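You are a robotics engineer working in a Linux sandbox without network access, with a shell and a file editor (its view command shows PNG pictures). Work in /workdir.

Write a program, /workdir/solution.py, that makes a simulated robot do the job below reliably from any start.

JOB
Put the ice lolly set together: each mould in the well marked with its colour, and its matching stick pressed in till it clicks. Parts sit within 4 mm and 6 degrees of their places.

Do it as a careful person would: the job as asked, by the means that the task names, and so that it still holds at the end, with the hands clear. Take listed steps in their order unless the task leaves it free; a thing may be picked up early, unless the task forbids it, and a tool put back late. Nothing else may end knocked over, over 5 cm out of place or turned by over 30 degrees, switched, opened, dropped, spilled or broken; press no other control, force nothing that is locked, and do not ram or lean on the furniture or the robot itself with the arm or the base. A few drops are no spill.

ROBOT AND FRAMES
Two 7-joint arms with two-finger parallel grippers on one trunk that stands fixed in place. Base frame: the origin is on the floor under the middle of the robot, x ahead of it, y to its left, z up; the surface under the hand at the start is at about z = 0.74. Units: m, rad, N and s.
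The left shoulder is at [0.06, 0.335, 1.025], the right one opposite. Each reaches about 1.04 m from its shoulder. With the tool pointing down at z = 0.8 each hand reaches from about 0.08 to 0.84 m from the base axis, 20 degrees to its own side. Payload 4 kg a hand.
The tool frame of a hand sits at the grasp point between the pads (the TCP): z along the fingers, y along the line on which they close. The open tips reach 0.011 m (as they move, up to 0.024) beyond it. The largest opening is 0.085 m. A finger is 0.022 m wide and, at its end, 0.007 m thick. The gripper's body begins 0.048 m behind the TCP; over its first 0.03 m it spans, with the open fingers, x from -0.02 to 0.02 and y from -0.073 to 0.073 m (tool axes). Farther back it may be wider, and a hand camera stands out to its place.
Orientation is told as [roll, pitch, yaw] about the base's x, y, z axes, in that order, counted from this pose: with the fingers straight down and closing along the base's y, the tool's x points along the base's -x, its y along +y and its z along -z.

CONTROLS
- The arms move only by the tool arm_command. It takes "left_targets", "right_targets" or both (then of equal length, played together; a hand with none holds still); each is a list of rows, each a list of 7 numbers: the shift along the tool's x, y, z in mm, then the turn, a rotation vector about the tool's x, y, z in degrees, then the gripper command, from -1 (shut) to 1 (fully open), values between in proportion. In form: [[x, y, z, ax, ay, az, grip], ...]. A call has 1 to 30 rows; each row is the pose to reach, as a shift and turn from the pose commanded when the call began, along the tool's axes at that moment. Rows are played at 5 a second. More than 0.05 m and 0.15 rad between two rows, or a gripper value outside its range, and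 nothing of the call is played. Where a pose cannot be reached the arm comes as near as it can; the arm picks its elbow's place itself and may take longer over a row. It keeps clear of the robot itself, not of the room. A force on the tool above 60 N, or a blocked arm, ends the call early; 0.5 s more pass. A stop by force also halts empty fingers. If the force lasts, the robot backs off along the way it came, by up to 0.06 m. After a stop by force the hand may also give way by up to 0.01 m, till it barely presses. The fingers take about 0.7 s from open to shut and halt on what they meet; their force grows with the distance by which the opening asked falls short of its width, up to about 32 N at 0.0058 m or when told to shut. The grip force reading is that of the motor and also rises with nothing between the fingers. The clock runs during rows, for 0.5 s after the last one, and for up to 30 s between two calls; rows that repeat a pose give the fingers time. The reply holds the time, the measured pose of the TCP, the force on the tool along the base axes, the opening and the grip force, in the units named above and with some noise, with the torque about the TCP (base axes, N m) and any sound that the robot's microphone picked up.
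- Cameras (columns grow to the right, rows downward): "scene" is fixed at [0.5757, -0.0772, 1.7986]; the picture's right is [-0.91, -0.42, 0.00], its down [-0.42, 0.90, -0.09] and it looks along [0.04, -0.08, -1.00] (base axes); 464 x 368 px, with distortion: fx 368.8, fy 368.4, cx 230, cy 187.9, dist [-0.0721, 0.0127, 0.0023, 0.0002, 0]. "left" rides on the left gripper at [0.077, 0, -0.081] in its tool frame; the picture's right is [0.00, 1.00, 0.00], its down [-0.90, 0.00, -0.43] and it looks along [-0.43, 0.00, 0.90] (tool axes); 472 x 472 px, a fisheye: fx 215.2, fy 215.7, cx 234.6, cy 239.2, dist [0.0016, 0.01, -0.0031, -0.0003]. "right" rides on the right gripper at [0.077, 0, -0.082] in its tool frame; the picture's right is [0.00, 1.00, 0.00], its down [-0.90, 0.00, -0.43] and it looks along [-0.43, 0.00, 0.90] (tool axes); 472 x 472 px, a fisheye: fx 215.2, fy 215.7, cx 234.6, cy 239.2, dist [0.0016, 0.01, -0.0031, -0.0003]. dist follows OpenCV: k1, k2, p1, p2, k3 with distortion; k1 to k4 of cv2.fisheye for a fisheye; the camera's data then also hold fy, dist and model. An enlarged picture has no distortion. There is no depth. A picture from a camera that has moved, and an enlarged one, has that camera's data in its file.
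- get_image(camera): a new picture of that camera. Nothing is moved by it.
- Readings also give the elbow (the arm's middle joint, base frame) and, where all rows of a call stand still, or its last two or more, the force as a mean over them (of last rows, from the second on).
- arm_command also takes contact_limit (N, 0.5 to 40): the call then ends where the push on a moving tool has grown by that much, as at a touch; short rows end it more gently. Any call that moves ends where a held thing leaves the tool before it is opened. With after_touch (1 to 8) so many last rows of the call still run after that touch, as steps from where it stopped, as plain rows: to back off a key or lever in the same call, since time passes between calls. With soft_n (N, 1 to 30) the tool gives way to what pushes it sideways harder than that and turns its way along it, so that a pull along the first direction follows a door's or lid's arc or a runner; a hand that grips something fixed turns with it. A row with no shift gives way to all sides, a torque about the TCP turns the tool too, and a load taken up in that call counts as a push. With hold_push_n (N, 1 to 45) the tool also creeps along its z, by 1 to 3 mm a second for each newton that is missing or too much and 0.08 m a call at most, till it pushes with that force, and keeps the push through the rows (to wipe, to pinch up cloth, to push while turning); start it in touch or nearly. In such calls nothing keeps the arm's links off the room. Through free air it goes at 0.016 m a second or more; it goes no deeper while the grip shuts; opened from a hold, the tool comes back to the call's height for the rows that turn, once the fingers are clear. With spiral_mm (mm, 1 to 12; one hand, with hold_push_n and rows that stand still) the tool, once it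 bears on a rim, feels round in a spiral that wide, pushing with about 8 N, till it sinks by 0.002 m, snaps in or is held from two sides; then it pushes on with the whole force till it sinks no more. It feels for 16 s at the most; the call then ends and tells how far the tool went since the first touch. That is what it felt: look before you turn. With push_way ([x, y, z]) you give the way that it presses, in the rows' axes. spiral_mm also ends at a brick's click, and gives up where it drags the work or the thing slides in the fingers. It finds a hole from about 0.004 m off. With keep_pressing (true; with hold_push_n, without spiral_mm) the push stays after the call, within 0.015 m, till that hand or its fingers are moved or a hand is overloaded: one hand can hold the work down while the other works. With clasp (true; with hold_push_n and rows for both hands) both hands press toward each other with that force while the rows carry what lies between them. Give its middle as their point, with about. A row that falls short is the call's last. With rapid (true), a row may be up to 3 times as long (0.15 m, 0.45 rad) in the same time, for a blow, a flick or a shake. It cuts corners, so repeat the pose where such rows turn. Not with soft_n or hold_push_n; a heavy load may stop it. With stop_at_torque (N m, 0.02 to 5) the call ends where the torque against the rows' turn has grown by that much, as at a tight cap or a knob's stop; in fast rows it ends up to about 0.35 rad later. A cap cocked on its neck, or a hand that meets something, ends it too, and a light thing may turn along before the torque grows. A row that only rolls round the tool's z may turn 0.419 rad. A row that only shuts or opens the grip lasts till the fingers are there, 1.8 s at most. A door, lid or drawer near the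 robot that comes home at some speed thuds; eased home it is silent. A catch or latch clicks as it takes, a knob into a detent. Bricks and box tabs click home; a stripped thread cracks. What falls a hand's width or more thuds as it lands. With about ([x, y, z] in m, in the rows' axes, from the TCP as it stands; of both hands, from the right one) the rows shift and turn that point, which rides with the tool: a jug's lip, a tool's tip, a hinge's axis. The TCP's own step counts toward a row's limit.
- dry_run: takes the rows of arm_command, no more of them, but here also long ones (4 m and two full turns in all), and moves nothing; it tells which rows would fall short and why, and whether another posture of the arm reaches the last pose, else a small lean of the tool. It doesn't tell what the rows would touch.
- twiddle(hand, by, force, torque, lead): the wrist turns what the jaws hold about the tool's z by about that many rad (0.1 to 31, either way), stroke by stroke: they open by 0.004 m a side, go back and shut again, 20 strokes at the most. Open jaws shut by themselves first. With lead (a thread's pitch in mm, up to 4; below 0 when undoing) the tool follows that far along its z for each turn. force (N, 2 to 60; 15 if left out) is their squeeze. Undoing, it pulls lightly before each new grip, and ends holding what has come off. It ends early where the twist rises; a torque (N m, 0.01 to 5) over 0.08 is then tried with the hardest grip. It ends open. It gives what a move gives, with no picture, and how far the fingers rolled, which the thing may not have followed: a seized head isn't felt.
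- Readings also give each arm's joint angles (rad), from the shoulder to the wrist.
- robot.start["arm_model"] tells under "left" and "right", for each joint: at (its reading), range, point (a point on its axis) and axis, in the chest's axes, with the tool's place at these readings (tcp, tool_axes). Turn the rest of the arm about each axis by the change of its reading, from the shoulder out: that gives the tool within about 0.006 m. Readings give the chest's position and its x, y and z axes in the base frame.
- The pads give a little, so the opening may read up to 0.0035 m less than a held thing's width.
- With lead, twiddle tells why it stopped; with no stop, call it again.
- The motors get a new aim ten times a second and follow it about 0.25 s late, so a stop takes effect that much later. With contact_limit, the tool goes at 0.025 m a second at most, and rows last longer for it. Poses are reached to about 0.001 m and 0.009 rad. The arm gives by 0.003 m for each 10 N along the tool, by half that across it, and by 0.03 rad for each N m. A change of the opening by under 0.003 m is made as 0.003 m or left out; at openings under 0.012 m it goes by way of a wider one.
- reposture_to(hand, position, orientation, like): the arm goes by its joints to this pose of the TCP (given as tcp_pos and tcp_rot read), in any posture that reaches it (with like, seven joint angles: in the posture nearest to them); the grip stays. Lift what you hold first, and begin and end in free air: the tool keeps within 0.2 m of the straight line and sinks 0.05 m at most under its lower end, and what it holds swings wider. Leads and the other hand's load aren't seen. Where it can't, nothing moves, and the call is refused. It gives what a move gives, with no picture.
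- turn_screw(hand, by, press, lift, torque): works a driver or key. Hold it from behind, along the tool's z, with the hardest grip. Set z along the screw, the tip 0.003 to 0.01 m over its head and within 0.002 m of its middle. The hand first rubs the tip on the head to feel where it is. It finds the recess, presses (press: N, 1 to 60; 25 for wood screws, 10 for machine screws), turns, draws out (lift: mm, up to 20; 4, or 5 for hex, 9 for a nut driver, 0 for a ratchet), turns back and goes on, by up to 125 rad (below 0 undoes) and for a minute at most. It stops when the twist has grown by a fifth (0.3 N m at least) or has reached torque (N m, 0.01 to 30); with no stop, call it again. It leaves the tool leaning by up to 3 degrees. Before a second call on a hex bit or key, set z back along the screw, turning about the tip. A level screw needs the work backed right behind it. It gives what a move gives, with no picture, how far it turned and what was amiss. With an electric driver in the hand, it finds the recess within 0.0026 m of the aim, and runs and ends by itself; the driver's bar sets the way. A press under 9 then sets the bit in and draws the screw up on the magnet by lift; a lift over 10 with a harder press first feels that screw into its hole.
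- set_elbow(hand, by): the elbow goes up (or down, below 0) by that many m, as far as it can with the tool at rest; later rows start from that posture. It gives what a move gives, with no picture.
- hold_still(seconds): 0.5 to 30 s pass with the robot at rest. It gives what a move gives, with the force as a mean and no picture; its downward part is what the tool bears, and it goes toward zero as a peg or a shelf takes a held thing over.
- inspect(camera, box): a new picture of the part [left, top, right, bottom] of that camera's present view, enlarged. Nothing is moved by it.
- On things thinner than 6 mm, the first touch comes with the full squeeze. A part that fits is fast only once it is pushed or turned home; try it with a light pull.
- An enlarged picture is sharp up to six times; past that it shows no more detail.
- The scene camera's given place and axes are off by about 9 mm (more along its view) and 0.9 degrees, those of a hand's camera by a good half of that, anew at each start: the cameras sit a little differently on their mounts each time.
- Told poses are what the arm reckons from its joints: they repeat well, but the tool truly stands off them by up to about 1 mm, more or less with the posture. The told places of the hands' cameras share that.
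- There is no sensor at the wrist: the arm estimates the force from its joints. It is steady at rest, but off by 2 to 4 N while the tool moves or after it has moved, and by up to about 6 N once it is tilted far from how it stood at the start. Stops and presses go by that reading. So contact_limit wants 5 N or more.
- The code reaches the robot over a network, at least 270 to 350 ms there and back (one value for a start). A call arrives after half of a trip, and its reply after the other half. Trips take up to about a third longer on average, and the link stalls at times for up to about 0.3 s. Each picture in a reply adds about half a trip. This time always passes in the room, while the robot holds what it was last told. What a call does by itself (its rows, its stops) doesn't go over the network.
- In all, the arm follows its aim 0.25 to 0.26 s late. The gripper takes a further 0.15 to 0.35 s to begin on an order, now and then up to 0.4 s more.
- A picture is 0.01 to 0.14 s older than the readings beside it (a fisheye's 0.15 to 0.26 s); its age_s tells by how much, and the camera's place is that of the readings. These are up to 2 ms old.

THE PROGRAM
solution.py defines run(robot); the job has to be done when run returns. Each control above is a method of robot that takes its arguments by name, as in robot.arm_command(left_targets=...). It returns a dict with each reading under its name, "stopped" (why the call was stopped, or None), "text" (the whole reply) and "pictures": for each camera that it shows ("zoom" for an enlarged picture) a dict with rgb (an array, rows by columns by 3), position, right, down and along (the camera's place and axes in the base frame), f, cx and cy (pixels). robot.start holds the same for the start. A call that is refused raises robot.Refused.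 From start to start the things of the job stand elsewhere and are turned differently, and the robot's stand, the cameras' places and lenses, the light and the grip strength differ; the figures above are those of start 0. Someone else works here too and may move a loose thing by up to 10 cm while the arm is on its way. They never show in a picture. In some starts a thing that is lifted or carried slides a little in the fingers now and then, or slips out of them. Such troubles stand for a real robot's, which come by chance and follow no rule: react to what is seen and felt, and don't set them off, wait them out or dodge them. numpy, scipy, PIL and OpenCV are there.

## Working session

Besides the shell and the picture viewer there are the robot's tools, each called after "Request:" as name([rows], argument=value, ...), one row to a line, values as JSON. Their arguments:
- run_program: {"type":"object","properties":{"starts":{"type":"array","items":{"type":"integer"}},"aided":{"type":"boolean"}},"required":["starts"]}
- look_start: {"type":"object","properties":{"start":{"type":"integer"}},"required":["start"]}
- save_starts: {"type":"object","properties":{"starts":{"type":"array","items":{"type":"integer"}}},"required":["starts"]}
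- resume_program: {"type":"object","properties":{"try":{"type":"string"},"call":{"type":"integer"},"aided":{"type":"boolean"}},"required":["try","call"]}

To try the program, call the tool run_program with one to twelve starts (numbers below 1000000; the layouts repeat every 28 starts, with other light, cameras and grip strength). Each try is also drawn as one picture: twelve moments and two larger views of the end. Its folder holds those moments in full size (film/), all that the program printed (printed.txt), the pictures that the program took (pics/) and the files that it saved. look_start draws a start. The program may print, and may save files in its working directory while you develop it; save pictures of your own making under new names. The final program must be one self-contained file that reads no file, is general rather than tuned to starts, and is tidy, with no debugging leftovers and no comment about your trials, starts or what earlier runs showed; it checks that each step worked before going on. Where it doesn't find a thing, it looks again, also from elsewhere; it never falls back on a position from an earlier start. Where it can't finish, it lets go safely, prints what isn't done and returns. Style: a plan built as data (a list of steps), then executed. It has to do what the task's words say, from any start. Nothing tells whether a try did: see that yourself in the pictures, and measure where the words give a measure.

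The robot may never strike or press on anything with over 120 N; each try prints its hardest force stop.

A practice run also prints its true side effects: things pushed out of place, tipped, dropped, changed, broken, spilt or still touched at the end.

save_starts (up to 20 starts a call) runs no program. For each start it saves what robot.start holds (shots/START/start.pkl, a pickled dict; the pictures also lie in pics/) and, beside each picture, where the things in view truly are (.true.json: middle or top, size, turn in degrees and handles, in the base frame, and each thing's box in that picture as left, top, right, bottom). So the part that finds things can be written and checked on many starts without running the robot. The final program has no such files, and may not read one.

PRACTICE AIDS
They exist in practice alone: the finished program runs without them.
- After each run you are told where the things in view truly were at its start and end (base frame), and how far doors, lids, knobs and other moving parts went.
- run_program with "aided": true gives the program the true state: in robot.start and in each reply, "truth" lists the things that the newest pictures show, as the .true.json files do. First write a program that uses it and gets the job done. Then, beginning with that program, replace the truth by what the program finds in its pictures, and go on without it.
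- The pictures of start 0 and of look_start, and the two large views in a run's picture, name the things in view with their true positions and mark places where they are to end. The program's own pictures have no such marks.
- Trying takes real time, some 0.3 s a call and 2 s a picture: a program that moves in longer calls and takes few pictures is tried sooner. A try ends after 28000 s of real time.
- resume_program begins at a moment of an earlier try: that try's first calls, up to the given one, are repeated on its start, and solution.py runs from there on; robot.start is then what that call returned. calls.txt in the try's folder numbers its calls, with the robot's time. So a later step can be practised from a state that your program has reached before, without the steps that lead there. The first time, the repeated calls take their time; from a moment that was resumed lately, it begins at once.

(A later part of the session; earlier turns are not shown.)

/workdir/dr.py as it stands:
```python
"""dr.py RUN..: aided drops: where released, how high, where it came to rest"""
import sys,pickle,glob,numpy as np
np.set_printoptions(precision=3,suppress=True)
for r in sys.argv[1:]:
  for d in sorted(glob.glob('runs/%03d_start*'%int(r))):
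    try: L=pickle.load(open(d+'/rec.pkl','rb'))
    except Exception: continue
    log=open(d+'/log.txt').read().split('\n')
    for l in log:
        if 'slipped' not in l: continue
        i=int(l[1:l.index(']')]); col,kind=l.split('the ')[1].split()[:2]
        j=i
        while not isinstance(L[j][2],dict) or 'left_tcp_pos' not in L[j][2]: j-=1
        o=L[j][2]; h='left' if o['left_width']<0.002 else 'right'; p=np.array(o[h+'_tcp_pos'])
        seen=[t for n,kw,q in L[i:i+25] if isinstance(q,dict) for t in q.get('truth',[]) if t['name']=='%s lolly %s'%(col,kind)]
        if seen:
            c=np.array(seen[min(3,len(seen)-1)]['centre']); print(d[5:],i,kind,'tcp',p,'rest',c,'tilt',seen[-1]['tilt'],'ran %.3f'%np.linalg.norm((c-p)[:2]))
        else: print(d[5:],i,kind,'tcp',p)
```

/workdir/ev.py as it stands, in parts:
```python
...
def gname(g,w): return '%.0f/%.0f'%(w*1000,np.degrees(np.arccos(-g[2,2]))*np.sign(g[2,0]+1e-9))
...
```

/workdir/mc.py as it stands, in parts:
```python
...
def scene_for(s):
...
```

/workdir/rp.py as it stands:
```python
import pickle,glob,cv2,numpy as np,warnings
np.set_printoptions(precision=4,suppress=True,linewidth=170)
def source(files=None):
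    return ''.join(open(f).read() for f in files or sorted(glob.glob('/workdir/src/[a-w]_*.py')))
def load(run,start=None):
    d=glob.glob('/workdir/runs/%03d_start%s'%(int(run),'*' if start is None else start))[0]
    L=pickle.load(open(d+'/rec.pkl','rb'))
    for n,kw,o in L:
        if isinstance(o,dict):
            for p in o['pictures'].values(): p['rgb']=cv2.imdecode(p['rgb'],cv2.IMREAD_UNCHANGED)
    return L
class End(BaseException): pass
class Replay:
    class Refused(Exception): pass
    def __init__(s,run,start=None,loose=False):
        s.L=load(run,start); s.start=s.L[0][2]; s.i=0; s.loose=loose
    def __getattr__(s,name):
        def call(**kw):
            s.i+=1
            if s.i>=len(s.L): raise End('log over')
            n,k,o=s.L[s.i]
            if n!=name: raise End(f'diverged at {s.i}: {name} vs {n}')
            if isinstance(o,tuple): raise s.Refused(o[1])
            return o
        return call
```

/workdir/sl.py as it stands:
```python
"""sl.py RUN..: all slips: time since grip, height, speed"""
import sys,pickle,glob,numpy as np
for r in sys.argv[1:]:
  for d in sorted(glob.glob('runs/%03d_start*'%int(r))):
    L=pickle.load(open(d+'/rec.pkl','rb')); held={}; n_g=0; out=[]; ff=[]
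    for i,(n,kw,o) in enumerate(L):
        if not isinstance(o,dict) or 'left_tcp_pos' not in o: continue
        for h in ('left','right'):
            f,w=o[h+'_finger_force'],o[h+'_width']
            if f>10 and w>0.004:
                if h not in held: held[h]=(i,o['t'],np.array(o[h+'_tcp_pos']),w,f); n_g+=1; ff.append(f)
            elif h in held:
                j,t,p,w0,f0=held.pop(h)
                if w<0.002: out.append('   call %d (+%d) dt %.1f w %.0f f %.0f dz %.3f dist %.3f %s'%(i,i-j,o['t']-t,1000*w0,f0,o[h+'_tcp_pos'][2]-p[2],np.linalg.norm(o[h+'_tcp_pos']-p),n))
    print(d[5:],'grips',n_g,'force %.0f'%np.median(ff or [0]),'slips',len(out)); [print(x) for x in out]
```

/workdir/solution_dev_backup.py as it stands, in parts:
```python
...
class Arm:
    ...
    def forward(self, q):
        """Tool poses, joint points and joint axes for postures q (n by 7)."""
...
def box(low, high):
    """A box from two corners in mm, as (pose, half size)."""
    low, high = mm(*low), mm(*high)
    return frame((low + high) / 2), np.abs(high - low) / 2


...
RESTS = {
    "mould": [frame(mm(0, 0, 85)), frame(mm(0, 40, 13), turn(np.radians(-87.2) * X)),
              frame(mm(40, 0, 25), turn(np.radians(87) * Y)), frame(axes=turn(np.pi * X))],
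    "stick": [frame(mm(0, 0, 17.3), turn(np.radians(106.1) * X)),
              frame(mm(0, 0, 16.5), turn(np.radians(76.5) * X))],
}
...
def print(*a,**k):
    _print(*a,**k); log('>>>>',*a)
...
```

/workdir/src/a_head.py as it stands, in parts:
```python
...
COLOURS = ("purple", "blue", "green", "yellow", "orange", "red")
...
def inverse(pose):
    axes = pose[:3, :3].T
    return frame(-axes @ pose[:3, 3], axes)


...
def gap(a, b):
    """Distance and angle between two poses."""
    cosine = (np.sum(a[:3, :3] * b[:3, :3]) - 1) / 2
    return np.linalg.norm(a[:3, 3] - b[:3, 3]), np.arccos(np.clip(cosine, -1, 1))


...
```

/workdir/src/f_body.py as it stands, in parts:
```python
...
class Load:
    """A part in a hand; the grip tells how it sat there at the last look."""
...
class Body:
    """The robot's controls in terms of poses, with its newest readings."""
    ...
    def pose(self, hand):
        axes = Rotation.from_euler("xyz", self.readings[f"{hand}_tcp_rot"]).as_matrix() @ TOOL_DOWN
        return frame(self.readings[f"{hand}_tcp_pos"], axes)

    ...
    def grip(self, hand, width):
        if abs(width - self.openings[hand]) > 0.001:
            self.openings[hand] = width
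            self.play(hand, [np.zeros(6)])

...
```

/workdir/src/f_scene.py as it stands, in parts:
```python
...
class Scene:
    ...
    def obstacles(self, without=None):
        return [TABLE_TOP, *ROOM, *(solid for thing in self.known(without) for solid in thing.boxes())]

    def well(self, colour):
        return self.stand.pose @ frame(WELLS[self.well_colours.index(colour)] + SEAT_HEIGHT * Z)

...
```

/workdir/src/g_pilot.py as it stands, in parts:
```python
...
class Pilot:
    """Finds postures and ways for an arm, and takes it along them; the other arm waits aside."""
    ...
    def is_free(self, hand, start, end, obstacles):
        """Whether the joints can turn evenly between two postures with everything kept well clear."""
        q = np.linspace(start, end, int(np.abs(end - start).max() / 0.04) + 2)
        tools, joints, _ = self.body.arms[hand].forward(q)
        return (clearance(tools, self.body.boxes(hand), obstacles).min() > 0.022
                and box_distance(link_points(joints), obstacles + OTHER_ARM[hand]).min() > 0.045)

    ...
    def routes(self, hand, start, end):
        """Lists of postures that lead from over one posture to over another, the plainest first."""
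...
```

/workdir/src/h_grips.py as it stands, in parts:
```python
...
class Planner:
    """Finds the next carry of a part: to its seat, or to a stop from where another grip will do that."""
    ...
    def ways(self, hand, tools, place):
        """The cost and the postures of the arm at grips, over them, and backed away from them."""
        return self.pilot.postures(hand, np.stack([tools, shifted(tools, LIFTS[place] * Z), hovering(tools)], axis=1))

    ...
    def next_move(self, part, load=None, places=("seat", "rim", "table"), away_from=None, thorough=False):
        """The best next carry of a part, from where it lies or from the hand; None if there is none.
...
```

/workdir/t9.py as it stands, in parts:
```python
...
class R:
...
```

```bash
cd /workdir && sed -i "s#L=pickle.load(open(d+'/rec.pkl','rb')); held#\n    try: L=pickle.load(open(d+'/rec.pkl','rb'))\n    except Exception: continue\n    held#" sl.py && python3 sl.py 17 18 2>&1 | cut -c1-110; python3 dr.py 16 17 | cut -c1-140
```

```text
017_start110088 grips 16 force 26 slips 0
017_start137445 grips 0 force 0 slips 0
017_start164802 grips 26 force 36 slips 8
   call 342 (+1) dt 2.0 w 28 f 35 dz 0.031 dist 0.031 arm_command
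   call 378 (+4) dt 8.4 w 28 f 35 dz 0.178 dist 0.184 arm_command
   call 443 (+4) dt 8.5 w 28 f 36 dz 0.224 dist 0.224 arm_command
   call 505 (+3) dt 5.4 w 12 f 36 dz 0.130 dist 0.130 arm_command
   call 527 (+1) dt 2.2 w 28 f 36 dz 0.036 dist 0.036 arm_command
   call 551 (+3) dt 5.6 w 28 f 36 dz 0.153 dist 0.153 arm_command
   call 602 (+1) dt 2.0 w 28 f 36 dz 0.034 dist 0.034 arm_command
   call 716 (+4) dt 9.1 w 28 f 36 dz 0.232 dist 0.242 arm_command
017_start192159 grips 15 force 44 slips 2
   call 378 (+3) dt 5.1 w 28 f 44 dz 0.118 dist 0.118 arm_command
   call 547 (+4) dt 11.6 w 28 f 44 dz 0.217 dist 0.298 arm_command
017_start219516 grips 18 force 22 slips 1
   call 361 (+3) dt 5.9 w 12 f 23 dz 0.170 dist 0.170 arm_command
017_start246873 grips 12 force 32 slips 0
017_start274230 grips 17 force 39 slips 0
017_start28017 grips 16 force 27 slips 1
   call 237 (+1) dt 1.9 w 26 f 27 dz 0.029 dist 0.029 arm_command
017_start301587 grips 19 force 43 slips 0
017_start55374 grips 14 force 44 slips 0
017_start8 grips 18 force 20 slips 1
   call 159 (+4) dt 9.2 w 26 f 20 dz 0.166 dist 0.198 arm_command
017_start82731 grips 17 force 21 slips 1
   call 381 (+4) dt 11.1 w 28 f 20 dz 0.224 dist 0.244 arm_command
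018_start210559 grips 18 force 26 slips 0
018_start290619 grips 24 force 34 slips 5
   call 313 (+4) dt 10.7 w 28 f 34 dz 0.314 dist 0.329 arm_command
   call 338 (+6) dt 16.0 w 12 f 34 dz 0.092 dist 0.533 arm_command
   call 448 (+1) dt 2.3 w 28 f 34 dz 0.040 dist 0.040 arm_command
   call 476 (+4) dt 9.9 w 28 f 34 dz 0.201 dist 0.242 arm_command
   call 573 (+4) dt 9.0 w 28 f 34 dz 0.215 dist 0.227 arm_command
018_start455258 grips 14 force 42 slips 1
   call 394 (+4) dt 10.2 w 28 f 42 dz 0.167 dist 0.490 arm_command
018_start459802 grips 18 force 38 slips 2
   call 419 (+3) dt 6.3 w 12 f 38 dz 0.172 dist 0.172 arm_command
   call 451 (+10) dt 21.2 w 12 f 38 dz 0.021 dist 0.462 arm_command
018_start471541 grips 19 force 33 slips 3
   call 248 (+3) dt 5.6 w 26 f 33 dz 0.170 dist 0.170 arm_command
   call 444 (+1) dt 2.8 w 28 f 32 dz 0.050 dist 0.050 arm_command
   call 582 (+4) dt 12.0 w 28 f 33 dz 0.261 dist 0.452 arm_command
018_start660710 grips 17 force 43 slips 0
018_start685036 grips 17 force 39 slips 0
018_start857246 grips 16 force 41 slips 0
018_start863531 grips 17 force 45 slips 1
   call 510 (+4) dt 9.3 w 28 f 45 dz 0.184 dist 0.196 arm_command
018_start975421 grips 19 force 31 slips 1
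   call 370 (+3) dt 5.3 w 28 f 31 dz 0.117 dist 0.117 arm_command
018_start97963 grips 16 force 30 slips 1
   call 421 (+3) dt 6.1 w 28 f 30 dz 0.170 dist 0.170 arm_command
016_start13 116 mould tcp [ 0.655 -0.228  0.968] rest [ 0.752 -0.292  0.751] tilt 87 ran 0.116
016_start13 480 stick tcp [0.303 0.096 0.937] rest [0.364 0.091 0.76 ] tilt 106 ran 0.061
016_start14 380 stick tcp [ 0.785 -0.693  0.911] rest [ 0.734 -0.714  0.76 ] tilt 106 ran 0.055
016_start14 484 stick tcp [ 0.458 -0.293  0.811] rest [ 0.44  -0.268  0.76 ] tilt 106 ran 0.031
016_start6 293 stick tcp [0.452 0.156 0.813] rest [0.447 0.184 0.76 ] tilt 106 ran 0.029
016_start6 462 stick tcp [0.33  0.619 1.08 ] rest [ 0.532 -0.349  0.76 ] tilt 106 ran 0.989
016_start6 886 stick tcp [0.33 0.62 1.08] rest [ 0.559 -0.354  0.76 ] tilt 106 ran 1.001
016_start6 1109 stick tcp [0.33 0.62 1.08] rest [ 0.473 -0.195  0.76 ] tilt 106 ran 0.827
017_start164802 342 stick tcp [0.559 0.143 0.797] rest [0.591 0.162 0.76 ] tilt 106 ran 0.037
017_start164802 378 stick tcp [0.57  0.096 0.945] rest [0.332 0.26  0.76 ] tilt 106 ran 0.289
017_start164802 443 stick tcp [0.462 0.187 0.992] rest [0.457 0.142 0.76 ] tilt 4 ran 0.045
017_start164802 505 stick tcp [ 0.561 -0.44   0.911] rest [ 0.545 -0.449  0.76 ] tilt 106 ran 0.018
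017_start164802 527 stick tcp [ 0.577 -0.445  0.806] rest [ 0.554 -0.451  0.76 ] tilt 106 ran 0.024
017_start164802 551 stick tcp [ 0.587 -0.445  0.923] rest [ 0.55  -0.443  0.76 ] tilt 104 ran 0.037
017_start164802 577 stick tcp [ 0.477 -0.336  0.934] rest [ 0.502 -0.385  0.76 ] tilt 106 ran 0.055
017_start164802 602 stick tcp [ 0.475 -0.349  0.798] rest [ 0.5   -0.383  0.76 ] tilt 106 ran 0.042
017_start164802 716 stick tcp [0.438 0.165 0.996] rest [0.441 0.15  0.763] tilt 68 ran 0.016
017_start192159 378 stick tcp [ 0.739 -0.492  0.887] rest [ 0.71  -0.448  0.76 ] tilt 106 ran 0.053
017_start192159 547 stick tcp [ 0.475 -0.421  0.984] rest [ 0.596 -0.582  0.76 ] tilt 106 ran 0.202
017_start219516 361 stick tcp [ 0.714 -0.727  0.956] rest [ 0.572 -0.755  0.76 ] tilt 106 ran 0.145
017_start28017 237 mould tcp [ 0.595 -0.255  0.861] rest [ 0.609 -0.258  0.782] tilt 0 ran 0.015
017_start8 159 mould tcp [0.455 0.149 0.997] rest [0.422 0.252 0.751] tilt 87 ran 0.108
017_start82731 381 stick tcp [0.409 0.076 0.987] rest [0.368 0.188 0.772] tilt 115 ran 0.119
```

```bash
cd /workdir && cat t9.py mc.py st.py ed.py
```

```text
from rp import *
exec(source())
import json,time,sys
def world(s):
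    seen=[]; things=[]
    for c in ['scene','left','right']:
        for t in json.load(open(f'/workdir/shots/{s}/pics/000_{c}.true.json'))['things']:
            if (t['name'],t['centre']) in seen: continue
            seen.append((t['name'],t['centre'])); n=t['name'].split(); R=turn(np.radians(t['yaw'])*Z)@turn(np.radians(t['tilt'])*X); c0=np.array(t['centre'])
            if n[-1]=='stand': things.append(Thing('stand','',level(*c0[:2],np.radians(t['yaw']))))
            elif n[-1]=='holder': things.append(Thing('holder','wood',level(*c0[:2],np.radians(t['yaw']))))
            elif n[-1]=='mould': things.append(Thing('mould',n[0],frame(c0+R@[0,0,.0425],R)))
            elif n[-1]=='stick':
                P=frame(c0+R@[0,0,.010],R)
                if t['tilt']==106: P=frame([*P[:2,3],TABLE+.0173],turn(np.radians(t['yaw'])*Z)@RESTS['stick'][0][:3,:3])
                things.append(Thing('stick',n[0],P))
    return things
COLS=['green','blue','purple','red','orange','yellow']
class Sc:
    def __init__(s,th): s.things=th; s.stand=[t for t in th if t.kind=='stand'][0]
    def obstacles(s,without=None): return [TABLE_TOP,*ROOM]+[b for t in s.things if t is not without for b in t.boxes()]
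    def seat(s,p): return s.stand.pose@frame(WELLS[COLS.index(p.colour)]+SEAT_HEIGHT*Z)
class R:
    def __init__(s,i): s.start=pickle.load(open(f'shots/{i}/start.pkl','rb'))
def gname(g):
    z=g.grasp[:3,2]; t=np.degrees(np.arccos(-z[2]))*np.sign(g.grasp[2,0]+1e-9); return '%.0f/%.0f'%(g.width*1000,t)+('' if np.allclose(g.aim,g.grasp) else 's%.0f'%np.degrees(gap(g.aim,g.grasp)[1]))
if __name__=='__main__':
  for kind in RESTS:
    for g in grips_for(kind)[::2]:
        c=clearance(np.array([backed(g.aim,d) for d in (0,.01,.02,.03)]),hand_boxes(g.opening),SOLIDS[kind]).min()
        if c<0.001: print('own',kind,gname(g),round(c*1000,1))
  for s in map(int,sys.argv[1:]):
    th=world(s); sc=Sc(th); b=Body(R(s)); pl=Planner(Pilot(b,sc),sc); t0=time.time(); out=[]
    far=sc.stand.pose[0,1]>0
    order=[('mould',c) for c in COLOURS]+[('stick',c) for c in (COLOURS if far else COLOURS[3:]+COLOURS[:3])]
    for k,c in order:
        p=[t for t in th if t.kind==k and t.colour==c]
        if not p:
            th.append(Thing(k,c,sc.seat(Thing(k,c)))); out.append('?'); continue
        p=p[0]; o=c[0]+':'
        for i in range(4):
            m=pl.next_move(p)
            if m is None: o+='NONE'; break
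            if i==0: o+='%.1f'%pl.last_cost
            if k=='stick' and (m.grip.cost>1.3 or pl.last_cost>6) or k=='mould' and m.place!='seat' or m.grip.cost>0.3: o+=m.hand[0].upper()+gname(m.grip)+{'seat':'','rim':'^','table':'_'}[m.place]
            p.pose=m.pose
            if m.place=='seat': break
        p.pose=sc.seat(p); out.append(o)
    print(s,'h%d'%sum(t.kind=='holder' for t in th),' '.join(out),'%.0fs'%(time.time()-t0),flush=True)
"""Monte Carlo of drops: does the planner find a way?  mc.py N [seed0]"""
import os; os.environ['OPENBLAS_NUM_THREADS']='1'
from t9 import *
from multiprocessing import Pool
def scene_for(s):
    sc=Scene(); sc.well_colours=COLS; hs=iter(sc.holders); sc.sure=True
    for t in world(s):
        if t.kind=='stand': sc.stand.pose=t.pose
        elif t.kind=='holder':
            h=next(hs,None)
            if h: h.pose=t.pose
        else: sc.parts[t.kind,t.colour].pose=t.pose
    for x in (0.87,0.91,0.95,0.99,1.03):
        P=level(x,sc.stand.pose[1,3],-np.pi/2)
        if clearance(P,SOLIDS['leaflet'],[b for t in sc.known() for b in t.boxes()])>0.02: break
    sc.leaflet.pose=P
    return sc
def solve(sc,pl,p):
    o=''
    for i in range(7):
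        m=pl.next_move(p)
        if m is None:
            t1=time.process_time(); u=pl.push(p)
            if u:
                d=(u[1][2]-u[1][1])[:3,3]; p.pose=shifted(p.pose,d*0.75); o+=' PUSH%s[%.1fs]'%(u[0][0],time.process_time()-t1); continue
            c=pl.clearing_move(p)
            if c is None: return False,o+' NONE'
            c[0].pose=c[1].pose; o+=' (%s)'%c[0]; continue
        o+=' '+m.hand[0].upper()+gname(m.grip)+{'seat':'','rim':'^','table':'_'}[m.place]; p.pose=m.pose
        if m.place=='seat': return True,o
    return False,o+' LOOP'
def setup(seed):
    rng=np.random.default_rng(seed); s=seed%28; sc=scene_for(s); pl=Planner(Pilot(Body(R(s)),sc),sc)
    far=sc.stand.pose[0,1]>0
    order=[('mould',c) for c in COLOURS]+[('stick',c) for c in (COLOURS if far else COLOURS[3:]+COLOURS[:3])]
    k=rng.integers(12)
    for key in order[:k]: q=sc.parts[key]; q.pose=sc.well(q.colour); q.seated=True
    p=sc.parts[order[k]]
    if p.pose is None: return None
    a,b=p.pose[:2,3].copy(),sc.well(p.colour)[:2,3]
    for _ in range(200):
        xy=a+rng.choice([0,0,rng.random(),rng.random(),1])*(b-a)+rng.normal(0,0.045,2)
        rest=RESTS[p.kind][rng.choice(4,p=[.1,.7,.1,.1]) if p.kind=='mould' else rng.choice(2,p=[.85,.15])]
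        on=np.all(np.abs(carry(inverse(sc.stand.pose),[*xy,TABLE])[:2])<(.1,.05))
        P=level(*xy,rng.random()*2*np.pi,TABLE+0.0405*on)@rest
        if clearance(P,SOLIDS[p.kind],sc.obstacles(without=p)[1:])>0: break
    else: return None
    p.pose=P
    return s,k,sc,pl,p,on
def one(seed):
    z=setup(seed)
    if z is None: return None
    s,k,sc,pl,p,on=z; t0=time.process_time()
    near=min((box_distance(p.corners(),t.boxes()).min(),t.kind) for t in sc.known(without=p))
    d='%d L%d k%d %s%s xy %s up %s near %.0f %s:'%(seed,s,k,p.kind,' ON' if on else '',p.pose[:2,3].round(2),p.pose[2,:3].round(1),near[0]*1000,near[1])
    ok,o=solve(sc,pl,p)
    return ok,p.kind,d+o+' %.0fs'%(time.process_time()-t0)
if __name__=='__main__':
    seeds=range(int(sys.argv[1])) if len(sys.argv)==2 else list(map(int,sys.argv[1:]))
    Rs=[r for r in Pool(2).map(one,seeds,1) if r]; pickle.dump(Rs,open('v/mc.pkl','wb'))
    for k in RESTS: print(k,sum(r[0] for r in Rs if r[1]==k),'of',sum(r[1]==k for r in Rs))
    for r in Rs:
        if not r[0] or len(sys.argv)>2: print(r[2])
"""state of a recorded run at a call, by replay with the run's own code"""
from rp import *
import glob,io,contextlib
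class Stop(BaseException): pass
def state(run,start,call,hook=None):
    d=glob.glob('/workdir/runs/%03d_start%s'%(int(run),start))[0]
    G={}; exec(open(d+'/solution.py').read().split('import pickle, time, traceback')[0],G)
    r=Replay(run,start); jobs=[]
    init=G['Job'].__init__
    def i2(s,robot): init(s,robot); jobs.append(s)
    G['Job'].__init__=i2
    r.L=r.L[:call]
    if hook: hook(G,r)
    try:
        with contextlib.redirect_stdout(io.StringIO()): G['run'](r)
    except End as e:
        if 'over' not in str(e): print(e)
    return G,jobs[0]
def sub(f,a,b,n=1):
    f='/workdir/src/'+f
    s=open(f).read(); assert s.count(a)==n or (n==0 and a in s),(f,s.count(a),a); open(f,'w').write(s.replace(a,b))
def cut(f,a,b,new):
    """replace from the start of a up to (not including) b"""
    f='/workdir/src/'+f
    s=open(f).read(); assert s.count(a)==1,(f,s.count(a),a); i=s.index(a); j=s.index(b,i+1) if b else len(s); open(f,'w').write(s[:i]+new+s[j:])
```

```bash
cd /workdir && cat > t16.py <<'E'
"""carry routes offline: heights for several worlds"""
from mc import *
def lay(s):
    sc=scene_for(s); b=Body(R(s)); pi=Pilot(b,sc); pl=Planner(pi,sc); out=[]
    far=sc.stand.pose[0,1]>0
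    order=[('mould',c) for c in COLOURS]+[('stick',c) for c in (COLOURS if far else COLOURS[3:]+COLOURS[:3])]
    for key in order:
        p=sc.parts[key]
        for i in range(4):
            if p.pose is None: break
            m=pl.next_move(p)
            if m is None: break
            h=m.hand; arm=b.arms[h]
            q0=pl.ways(h,(p.pose@m.grip.aim)[None],'table')[1][0,1]; q1=pl.ways(h,(m.pose@m.grip.grasp)[None],m.place)[1][0,1]
            out.append((s,key,h,m.grip,q0,q1,m.place,{k:(t.pose,t.seated) for k,t in sc.parts.items()}))
            p.pose=m.pose
            if m.place=='seat': break
        p.pose=sc.well(p.colour); p.seated=True
    return out
if __name__=='__main__':
    Rs=sum(Pool(2).map(lay,range(28),1),[]); pickle.dump(Rs,open('v/carries.pkl','wb')); print(len(Rs))
E
time python3 t16.py; cat rp.py
```

```text
437
import pickle,glob,cv2,numpy as np,warnings
np.set_printoptions(precision=4,suppress=True,linewidth=170)
def source(files=None):
    return ''.join(open(f).read() for f in files or sorted(glob.glob('/workdir/src/[a-w]_*.py')))
def load(run,start=None):
    d=glob.glob('/workdir/runs/%03d_start%s'%(int(run),'*' if start is None else start))[0]
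    L=pickle.load(open(d+'/rec.pkl','rb'))
    for n,kw,o in L:
        if isinstance(o,dict):
            for p in o['pictures'].values(): p['rgb']=cv2.imdecode(p['rgb'],cv2.IMREAD_UNCHANGED)
    return L
class End(BaseException): pass
class Replay:
    class Refused(Exception): pass
    def __init__(s,run,start=None,loose=False):
        s.L=load(run,start); s.start=s.L[0][2]; s.i=0; s.loose=loose
    def __getattr__(s,name):
        def call(**kw):
            s.i+=1
            if s.i>=len(s.L): raise End('log over')
            n,k,o=s.L[s.i]
            if n!=name: raise End(f'diverged at {s.i}: {name} vs {n}')
            if isinstance(o,tuple): raise s.Refused(o[1])
            return o
        return call
real	2m49.321s
user	4m56.198s
sys	0m27.603s
```

```bash
cd /workdir && ls -la v/carries.pkl && cat > t17.py <<'E'
"""heights of the recorded carries for several worlds"""
from mc import *
Rs=pickle.load(open('v/carries.pkl','rb'))
def prep(r):
    s,key,h,g,q0,q1,place,st=r
    sc=scene_for(s); b=Body(R(s)); pi=Pilot(b,sc)
    for k,(P,seated) in st.items(): sc.parts[k].pose,sc.parts[k].seated=P,seated
    p=sc.parts[key]; p.pose=None; b.load=Load(h,p,g); b.readings[h+'_width']=g.width
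    return sc,b,pi
def track(b,h,g,qs):
    T=np.concatenate([b.arms[h].forward(np.linspace(a,c,30))[0] for a,c in zip(qs,qs[1:])])
    w=np.array([max(np.array(gap(a,c))/(0.035,0.095)) for a,c in zip(T,T[1:])])+1e-9
    M=T@inverse(g.grasp); c=M[:,:3,3]-(0.04 if g.width>0.04 else 0.01)*M[:,:3,2]
    return c[1:],w*0.2
def one(r):
    s,key,h,g,q0,q1,place,st=r; sc,b,pi=prep(r); out=[]
    known=sc.obstacles()
    for top in (875,810,None):
        t0=time.process_time()
        ws=[known] if top is None else [known+[box((220,-900,740),(950,600,top))],known]
        way=next((way for ob in ws for way in pi.routes(h,q0,q1) if all(pi.is_free(h,a,c,ob) for a,c in zip(way,way[1:]))),None)
        if way is None: out.append([np.nan]*6); continue
        c,w=track(b,h,g,[q0,*way,q1]); early=np.cumsum(w)<6
        out.append([np.average(c[:,2],weights=w),np.average(c[early,2],weights=w[early]),c[:,2].max(),w.sum(),c[:,0].min()-min(c[0,0],c[-1,0]),time.process_time()-t0])
    return key[0],out
if __name__=='__main__':
    O=Pool(2).map(one,Rs[::2],4)
    for k in RESTS:
        A=np.array([o for kk,o in O if kk==k]); print(k,len(A),'mean z, early z, max z, dur, xdip, cpu')
        for i in range(3): print('  ',np.nanmean(A[:,i],0),'p90',np.nanpercentile(A[:,i],90,axis=0),'minxdip %.3f'%np.nanmin(A[:,i,4]),'none',np.isnan(A[:,i,0]).sum())
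E
time python3 t17.py
```

```text
-rw-r--r-- 1 agent agent 380355 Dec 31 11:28 v/carries.pkl
mould 84 mean z, early z, max z, dur, xdip, cpu
   [ 0.9719  0.9698  1.0092  5.0861 -0.0006  0.062 ] p90 [ 0.9972  0.9891  1.0539 10.6941 -0.      0.0853] minxdip -0.010 none 0
   [ 0.9232  0.9212  0.9533  4.4109 -0.0007  0.0461] p90 [0.9424 0.9376 0.977  9.8494 0.     0.0573] minxdip -0.016 none 0
   [ 0.9125  0.9081  0.9625  4.2576 -0.0006  0.0422] p90 [0.9453 0.9389 1.0138 9.7211 0.     0.0545] minxdip -0.016 none 0
stick 135 mean z, early z, max z, dur, xdip, cpu
   [ 0.9586  0.9507  1.0288  7.5223 -0.0113  0.0867] p90 [ 0.9889  0.9826  1.1336  9.8054 -0.      0.1147] minxdip -0.347 none 0
   [ 0.9115  0.9028  0.9903  6.638  -0.0129  0.064 ] p90 [ 0.9419  0.936   1.1335  8.9342 -0.      0.0866] minxdip -0.245 none 0
   [ 0.8892  0.8797  0.9802  6.3657 -0.0143  0.0535] p90 [0.929  0.9221 1.054  8.9664 0.     0.0794] minxdip -0.258 none 0
real	0m25.745s
user	0m48.702s
sys	0m1.560s
```

```bash
cd /workdir && cat src/b_kin.py && cat > t18.py <<'E'
from t17 import *
def one(r):
    s,key,h,g,q0,q1,place,st=r; sc,b,pi=prep(r)
    known=sc.obstacles()
    way=next((way for way in pi.routes(h,q0,q1) if all(pi.is_free(h,a,c,known) for a,c in zip(way,way[1:]))),None)
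    c,w=track(b,h,g,[q0,*way,q1])
    if c[:,0].min()<0.3 or c[:,2].max()>1.05: return 'L%d %s %s %s %s from %s to %s lo %s hi %s n%d dq %s'%(s,key,h,gname(g),place,c[0].round(2),c[-1].round(2),c.min(0).round(2),c.max(0).round(2),len(way),(q1-q0).round(1))
O=[o for o in Pool(2).map(one,Rs,4) if o]; print(len(O),'of',len(Rs)); print('\n'.join(O[:45]))
E
python3 t18.py
```

```text
# ---------------------------------------------------------------- arm kinematics

class Arm:
    """Forward and inverse kinematics of one arm, for many postures at once."""

    def __init__(self, model, chest):
        points = np.array(model["point"], float) + chest
        axes = unit(np.array(model["axis"], float))
        tool = frame(np.array(model["tcp"]) + chest, np.array(model["tool_axes"], float).T)
        for i, angle in enumerate(model["at"]):
            back = turn(-angle * axes[i])
            points[i + 1:] = (points[i + 1:] - points[i]) @ back.T + points[i]
            axes[i + 1:] = axes[i + 1:] @ back.T
            tool = frame(points[i] - back @ points[i], back) @ tool
        tool[:3, :3] = turn(turn_vector(tool[:3, :3]))
        self.points, self.axes, self.tool = points, axes, tool
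        self.low, self.high = np.array(model["range"], float).T
        self.signs = np.sign(axes.sum(axis=1))
        self.shoulder = points[1]
        self.upper = np.linalg.norm(points[3] - points[1])
        self.fore = np.linalg.norm(points[5] - points[3])
        self.hand = np.linalg.norm(tool[:3, 3] - points[5])

    def forward(self, q):
        """Tool poses, joint points and joint axes for postures q (n by 7)."""
        q = np.atleast_2d(q)
        spin, shift = np.tile(np.eye(3), (len(q), 1, 1)), np.zeros((len(q), 3))
        points, axes = np.empty((len(q), 7, 3)), np.empty((len(q), 7, 3))
        for i in range(7):
            points[:, i] = spin @ self.points[i] + shift
            axes[:, i] = spin @ self.axes[i]
            spin = spin @ many_turns(self.axes[i], q[:, i])
            shift = points[:, i] - spin @ self.points[i]
        tools = np.tile(np.eye(4), (len(q), 1, 1))
        tools[:, :3, :3] = spin @ self.tool[:3, :3]
        tools[:, :3, 3] = spin @ self.tool[:3, 3] + shift
        return tools, points, axes

    def refine(self, q, goals, rounds=6):
        """Damped Newton steps from postures q to tool poses; also tells which arrived."""
        q = np.array(np.atleast_2d(q), float)
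        goals = np.broadcast_to(goals, (len(q), 4, 4))
        for round_ in range(rounds + 1):
            tools, points, axes = self.forward(q)
            error = np.c_[goals[:, :3, 3] - tools[:, :3, 3],
                          turn_vector(goals[:, :3, :3] @ tools[:, :3, :3].transpose(0, 2, 1))]
            if round_ == rounds or np.abs(error).max() < 1e-4:
                return q, np.abs(error).max(axis=1) < 1e-3
            jacobian = np.concatenate([np.cross(axes, tools[:, None, :3, 3] - points), axes], axis=2)
            square = jacobian.transpose(0, 2, 1) @ jacobian + 1e-5 * np.eye(6)
            step = (jacobian @ np.linalg.solve(square, error[..., None]))[..., 0]
            q += step / np.maximum(1, np.abs(step).max(axis=1, keepdims=True) / 0.4)

    def solve(self, goals, swivels):
        """Near postures (goals by swivels by 7) for an ideal arm; swivel 0 has the elbow on top."""
        reach = goals[:, :3, 3] - self.hand * goals[:, :3, 2] - self.shoulder
        span = np.linalg.norm(reach, axis=1)
        ahead = reach / span[:, None]
        side = unit(np.cross(Z, ahead))
        up = np.cross(ahead, side)
        bend = np.arccos(np.clip((span ** 2 - self.upper ** 2 - self.fore ** 2)
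                                 / (2 * self.upper * self.fore), -1, 1))
        lift = np.arctan2(self.fore * np.sin(bend), self.upper + self.fore * np.cos(bend))[:, None, None]
        out = np.cos(swivels)[:, None] * up[:, None] + np.sin(swivels)[:, None] * side[:, None]
        along = np.cos(lift) * ahead[:, None] + np.sin(lift) * out
        hinge = np.cross(out, ahead[:, None])
        upper = np.stack([np.cross(hinge, along), hinge, along], axis=-1)
        fore = upper @ many_turns(Y, bend)[:, None]
        wrist = fore.transpose(0, 1, 3, 2) @ (goals[:, :3, :3] @ self.tool[:3, :3].T)[:, None]

        def three_angles(m):
            return [np.arctan2(m[..., 1, 2], m[..., 0, 2]), np.arccos(np.clip(m[..., 2, 2], -1, 1)),
                    np.arctan2(m[..., 2, 1], -m[..., 2, 0])]

        bends = np.broadcast_to(bend[:, None], upper.shape[:2])
        return np.stack(three_angles(upper) + [bends] + three_angles(wrist), axis=-1) * self.signs

    def slack(self, q):
        """How far each posture is from the nearest joint end."""
        return np.minimum(q - self.low, self.high - q).min(axis=-1)


73 of 437
L0 ('stick', 'orange') left 28/-58 seat from [0.78 0.19 0.82] to [ 0.48 -0.13  0.93] lo [ 0.48 -0.14  0.82] hi [0.78 0.24 1.05] n2 dq [ 0.1 -0.  -0.  -0.5 -2.9  0.5  1. ]
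L0 ('stick', 'green') right 28/-58 seat from [ 0.52 -0.46  0.81] to [ 0.51 -0.21  0.93] lo [ 0.4  -0.46  0.79] hi [ 0.52 -0.21  1.05] n2 dq [-1.2 -0.3 -0.7  0.5 -1.9 -0.5  1.7]
L1 ('stick', 'purple') left 28/-50 seat from [ 0.37 -0.03  0.82] to [ 0.58 -0.23  0.93] lo [ 0.36 -0.24  0.82] hi [ 0.59 -0.03  1.13] n2 dq [ 1.  -0.1 -0.  -0.7  2.   0.3 -1. ]
L1 ('stick', 'blue') left 28/-50 seat from [ 0.37 -0.03  0.82] to [ 0.58 -0.15  0.93] lo [ 0.35 -0.16  0.8 ] hi [ 0.59 -0.02  1.13] n2 dq [ 0.9 -0.2 -0.1 -0.4  2.1  0.3 -1.1]
L1 ('stick', 'green') left 28/-50 seat from [ 0.37 -0.03  0.82] to [ 0.57 -0.08  0.93] lo [ 0.33 -0.08  0.79] hi [0.58 0.04 1.05] n2 dq [ 0.7 -0.3 -0.1 -0.1  2.2  0.2 -1.2]
L1 ('stick', 'yellow') left 28/-50 seat from [ 0.37 -0.03  0.82] to [ 0.51 -0.23  0.93] lo [ 0.33 -0.23  0.8 ] hi [ 0.52 -0.02  1.05] n2 dq [ 1.1 -0.1 -0.  -0.6  2.   0.4 -1.1]
L2 ('stick', 'red') right 28/-50 seat from [ 0.83 -0.35  0.82] to [ 0.6  -0.03  0.93] lo [ 0.6  -0.35  0.82] hi [ 0.83 -0.03  1.05] n2 dq [-0.4 -0.5 -0.1  0.5 -1.9 -0.2  0.6]
L3 ('mould', 'red') right 26/-25 seat from [ 0.55 -0.22  0.87] to [ 0.64 -0.36  0.94] lo [ 0.55 -0.37  0.87] hi [ 0.64 -0.22  1.06] n2 dq [-0.8 -0.1 -0.4  0.1  0.  -0.4  1.5]
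L3 ('stick', 'orange') right 28/-50 rim from [ 0.53 -0.03  0.82] to [ 0.73 -0.37  0.94] lo [ 0.53 -0.37  0.82] hi [ 0.73 -0.03  1.06] n2 dq [-0.4 -0.3 -0.1 -0.3  0.3 -0.1 -4. ]
L4 ('stick', 'purple') right 28/-50 seat from [0.63 0.07 0.82] to [ 0.64 -0.2   0.93] lo [ 0.59 -0.22  0.82] hi [0.67 0.07 1.13] n2 dq [-1.1 -0.1 -0.  -0.6 -2.4  0.3  1.2]
L4 ('stick', 'green') left 28/-44 rim from [ 0.45 -0.27  0.82] to [ 0.8  -0.2   0.94] lo [ 0.45 -0.27  0.82] hi [ 0.8  -0.18  1.06] n2 dq [-0.3 -0.   0.2 -1.2 -1.5 -0.5  5.1]
L5 ('mould', 'orange') right 26/-25 seat from [ 0.54 -0.28  0.87] to [ 0.57 -0.1   0.93] lo [ 0.54 -0.3   0.87] hi [ 0.58 -0.1   1.05] n2 dq [ 0.5  0.   0.4 -0.6 -1.3  0.3 -4.1]
L5 ('stick', 'purple') left 28/-75 seat from [0.59 0.42 0.82] to [ 0.63 -0.19  0.93] lo [ 0.58 -0.19  0.82] hi [0.72 0.42 1.05] n2 dq [ 1.3 -0.2 -0.1  0.7  2.1 -0.4 -1.5]
L5 ('stick', 'blue') right 28/-50 seat from [ 0.56 -0.36  0.82] to [ 0.64 -0.12  0.93] lo [ 0.51 -0.36  0.8 ] hi [ 0.64 -0.12  1.05] n2 dq [ 1.  -0.6 -0.3  0.6  2.1 -0.4 -1.2]
L5 ('stick', 'yellow') left 28/-50 seat from [0.73 0.22 0.82] to [ 0.56 -0.18  0.93] lo [ 0.56 -0.19  0.82] hi [0.73 0.22 1.13] n2 dq [ 1.2 -0.5 -0.1  0.6  2.  -0.3 -0.7]
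L5 ('stick', 'red') right 28/-50 seat from [ 0.53 -0.36  0.82] to [ 0.58 -0.03  0.93] lo [ 0.49 -0.36  0.82] hi [ 0.6  -0.03  1.13] n2 dq [ 1.3 -0.5 -0.2  0.5  1.9 -0.2 -1.3]
L6 ('stick', 'yellow') right 28/-50 seat from [0.46 0.21 0.8 ] to [ 0.72 -0.05  0.93] lo [ 0.28 -0.05  0.8 ] hi [0.74 0.21 1.13] n2 dq [-0.8 -0.3 -1.3 -0.3  3.6 -0.5 -1.1]
L6 ('stick', 'orange') left 28/-50 seat from [0.52 0.09 0.82] to [ 0.72 -0.13  0.93] lo [ 0.52 -0.14  0.79] hi [0.73 0.09 1.13] n2 dq [ 0.8 -0.3 -0.1 -0.   1.8 -0.4 -0.6]
L6 ('stick', 'red') right 28/-50 seat from [ 0.56 -0.36  0.82] to [ 0.71 -0.2   0.93] lo [ 0.54 -0.37  0.79] hi [ 0.72 -0.2   1.05] n2 dq [ 0.7 -0.6 -0.3  0.6  2.2 -0.7 -1. ]
L6 ('stick', 'purple') right 28/-50 seat from [0.34 0.01 0.82] to [ 0.66 -0.05  0.93] lo [ 0.33 -0.08  0.79] hi [0.66 0.01 1.05] n2 dq [ 0.6 -0.4  0.  -0.2  2.2  0.3 -1.1]
L7 ('stick', 'purple') left 28/-50 seat from [0.4  0.23 0.82] to [ 0.63 -0.21  0.93] lo [ 0.4  -0.22  0.79] hi [0.66 0.23 1.05] n2 dq [ 1.5 -0.1 -0.  -0.6  1.6 -0.1 -0.9]
L7 ('stick', 'blue') right 28/-50 seat from [ 0.37 -0.18  0.82] to [ 0.63 -0.13  0.93] lo [ 0.37 -0.27  0.79] hi [ 0.63 -0.13  1.05] n2 dq [ 0.5 -0.5 -0.3  0.3  2.1 -0.4 -1.4]
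L7 ('stick', 'green') right 28/-50 seat from [ 0.37 -0.3   0.82] to [ 0.63 -0.06  0.93] lo [ 0.37 -0.33  0.82] hi [ 0.63 -0.06  1.05] n2 dq [ 0.9 -0.5 -0.3  0.3  1.9 -0.5 -1.4]
L7 ('stick', 'yellow') left 28/-58 seat from [0.37 0.03 0.82] to [ 0.57 -0.22  0.93] lo [ 0.37 -0.22  0.82] hi [0.57 0.05 1.05] n2 dq [ 0.9 -0.1 -0.  -0.2  1.8 -0.1 -1.1]
L7 ('stick', 'orange') left 28/-50 seat from [0.4  0.15 0.82] to [ 0.56 -0.14  0.93] lo [ 0.38 -0.14  0.78] hi [0.57 0.15 1.05] n2 dq [ 1.2 -0.3 -0.1 -0.2  1.8 -0.  -1.2]
L8 ('stick', 'purple') left 28/-50 seat from [0.38 0.23 0.82] to [ 0.59 -0.17  0.93] lo [ 0.37 -0.17  0.81] hi [0.61 0.23 1.05] n2 dq [ 1.9 -0.2  0.2 -0.8  1.8  0.4 -1. ]
L8 ('stick', 'yellow') left 28/-50 seat from [0.55 0.47 0.82] to [ 0.53 -0.17  0.93] lo [ 0.51 -0.17  0.82] hi [0.57 0.47 1.05] n2 dq [ 2.  -0.3 -0.1 -0.2  2.   0.2 -1.1]
L8 ('stick', 'red') right 28/-50 seat from [ 0.37 -0.18  0.82] to [ 0.52 -0.02  0.93] lo [ 0.34 -0.22  0.8 ] hi [ 0.53 -0.02  1.05] n2 dq [ 1.  -0.5 -0.3  0.3  1.9 -0.1 -1.5]
L9 ('mould', 'green') right 26/-25 seat from [ 0.76 -0.19  0.87] to [ 0.49 -0.2   0.93] lo [ 0.49 -0.22  0.87] hi [ 0.76 -0.19  1.05] n2 dq [-0.3 -0.2 -0.1  0.3 -0.8  0.4 -2.4]
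L9 ('stick', 'yellow') right 28/-50 seat from [0.45 0.25 0.82] to [ 0.61 -0.31  0.93] lo [ 0.45 -0.32  0.82] hi [0.62 0.25 1.13] n2 dq [-1.5 -0.3  0.1 -0.4 -3.  -0.1  1.1]
L9 ('stick', 'orange') left 28/-50 rim from [ 0.44 -0.02  0.82] to [ 0.55 -0.3   0.94] lo [ 0.43 -0.31  0.8 ] hi [ 0.56 -0.02  1.14] n2 dq [ 1.  -0.2 -0.1 -0.3  1.9 -0.2 -0.7]
L9 ('stick', 'red') right 28/-50 seat from [ 0.66 -0.05  0.82] to [ 0.46 -0.26  0.93] lo [ 0.41 -0.29  0.82] hi [ 0.66 -0.05  1.05] n2 dq [-1.7 -0.6 -0.4  0.6 -2.3 -0.5  1.4]
L10 ('stick', 'purple') left 28/-50 seat from [ 0.37 -0.09  0.82] to [ 0.61 -0.25  0.93] lo [ 0.36 -0.26  0.82] hi [ 0.61 -0.09  1.05] n2 dq [ 0.9  0.   0.  -0.8  2.1  0.3 -0.8]
L10 ('stick', 'blue') left 28/-50 seat from [ 0.37 -0.09  0.82] to [ 0.6  -0.18  0.93] lo [ 0.34 -0.18  0.81] hi [ 0.61 -0.06  1.05] n2 dq [ 0.8 -0.1 -0.  -0.5  2.2  0.3 -1. ]
L10 ('stick', 'green') right 28/-50 seat from [ 0.37 -0.18  0.82] to [ 0.6  -0.1   0.93] lo [ 0.36 -0.26  0.82] hi [ 0.61 -0.1   1.05] n2 dq [ 0.6 -0.5 -0.3  0.3  2.1 -0.3 -1.4]
L10 ('stick', 'red') left 28/-50 seat from [ 0.37 -0.06  0.82] to [ 0.54 -0.1   0.93] lo [ 0.31 -0.1   0.8 ] hi [0.54 0.01 1.05] n2 dq [ 0.7 -0.3 -0.1 -0.1  2.2  0.3 -1.3]
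L11 ('stick', 'red') left 28/-50 seat from [ 0.57 -0.21  0.82] to [0.63 0.03 0.93] lo [ 0.57 -0.21  0.82] hi [0.64 0.03 1.13] n2 dq [-1.1 -0.2 -0.1 -0.3 -2.4 -0.   0.9]
L12 ('stick', 'purple') left 28/-66 seat from [0.34 0.1  0.82] to [ 0.67 -0.27  0.93] lo [ 0.34 -0.27  0.79] hi [0.67 0.1  1.13] n2 dq [ 1.   0.4  0.1 -1.2  1.6  0.  -0.8]
L12 ('stick', 'blue') right 28/-50 seat from [ 0.31 -0.54  0.82] to [ 0.65 -0.19  0.93] lo [ 0.31 -0.54  0.78] hi [ 0.65 -0.19  1.05] n2 dq [ 1.7 -0.5 -0.1  0.1  2.3 -0.4 -1.2]
L12 ('stick', 'green') right 28/-58 seat from [ 0.5  -0.47  0.81] to [ 0.64 -0.12  0.93] lo [ 0.5  -0.47  0.81] hi [ 0.67 -0.12  1.05] n2 dq [-0.4 -0.3 -1.   0.5  1.6 -0.3  3.3]
L12 ('stick', 'yellow') left 28/-66 seat from [0.46 0.3  0.82] to [ 0.6  -0.28  0.93] lo [ 0.46 -0.28  0.82] hi [0.68 0.3  1.05] n2 dq [ 1.6  0.2  0.  -0.7  1.6 -0.  -1. ]
L12 ('stick', 'orange') left 28/-50 seat from [ 0.37 -0.06  0.82] to [ 0.59 -0.21  0.93] lo [ 0.35 -0.21  0.8 ] hi [ 0.59 -0.06  1.05] n2 dq [ 1.  -0.   0.  -0.8  2.   0.5 -1. ]
L13 ('mould', 'blue') right 26/-25 seat from [0.49 0.08 0.86] to [ 0.49 -0.37  0.93] lo [ 0.49 -0.38  0.86] hi [0.55 0.08 1.05] n2 dq [-1.8 -0.1 -1.1  0.   0.7  0.4  0.4]
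L13 ('stick', 'blue') left 28/-50 seat from [ 0.65 -0.15  0.82] to [ 0.5  -0.39  0.93] lo [ 0.49 -0.39  0.82] hi [ 0.65 -0.15  1.13] n2 dq [ 1.  -0.1 -0.  -0.4  2.1  0.3 -0.2]
L15 ('mould', 'blue') right 26/-36 seat from [ 0.64 -0.32  0.87] to [ 0.73 -0.03  0.93] lo [ 0.64 -0.33  0.87] hi [ 0.74 -0.03  1.05] n2 dq [ 0.2  0.3  0.2 -1.1 -1.6  0.3 -3. ]
```

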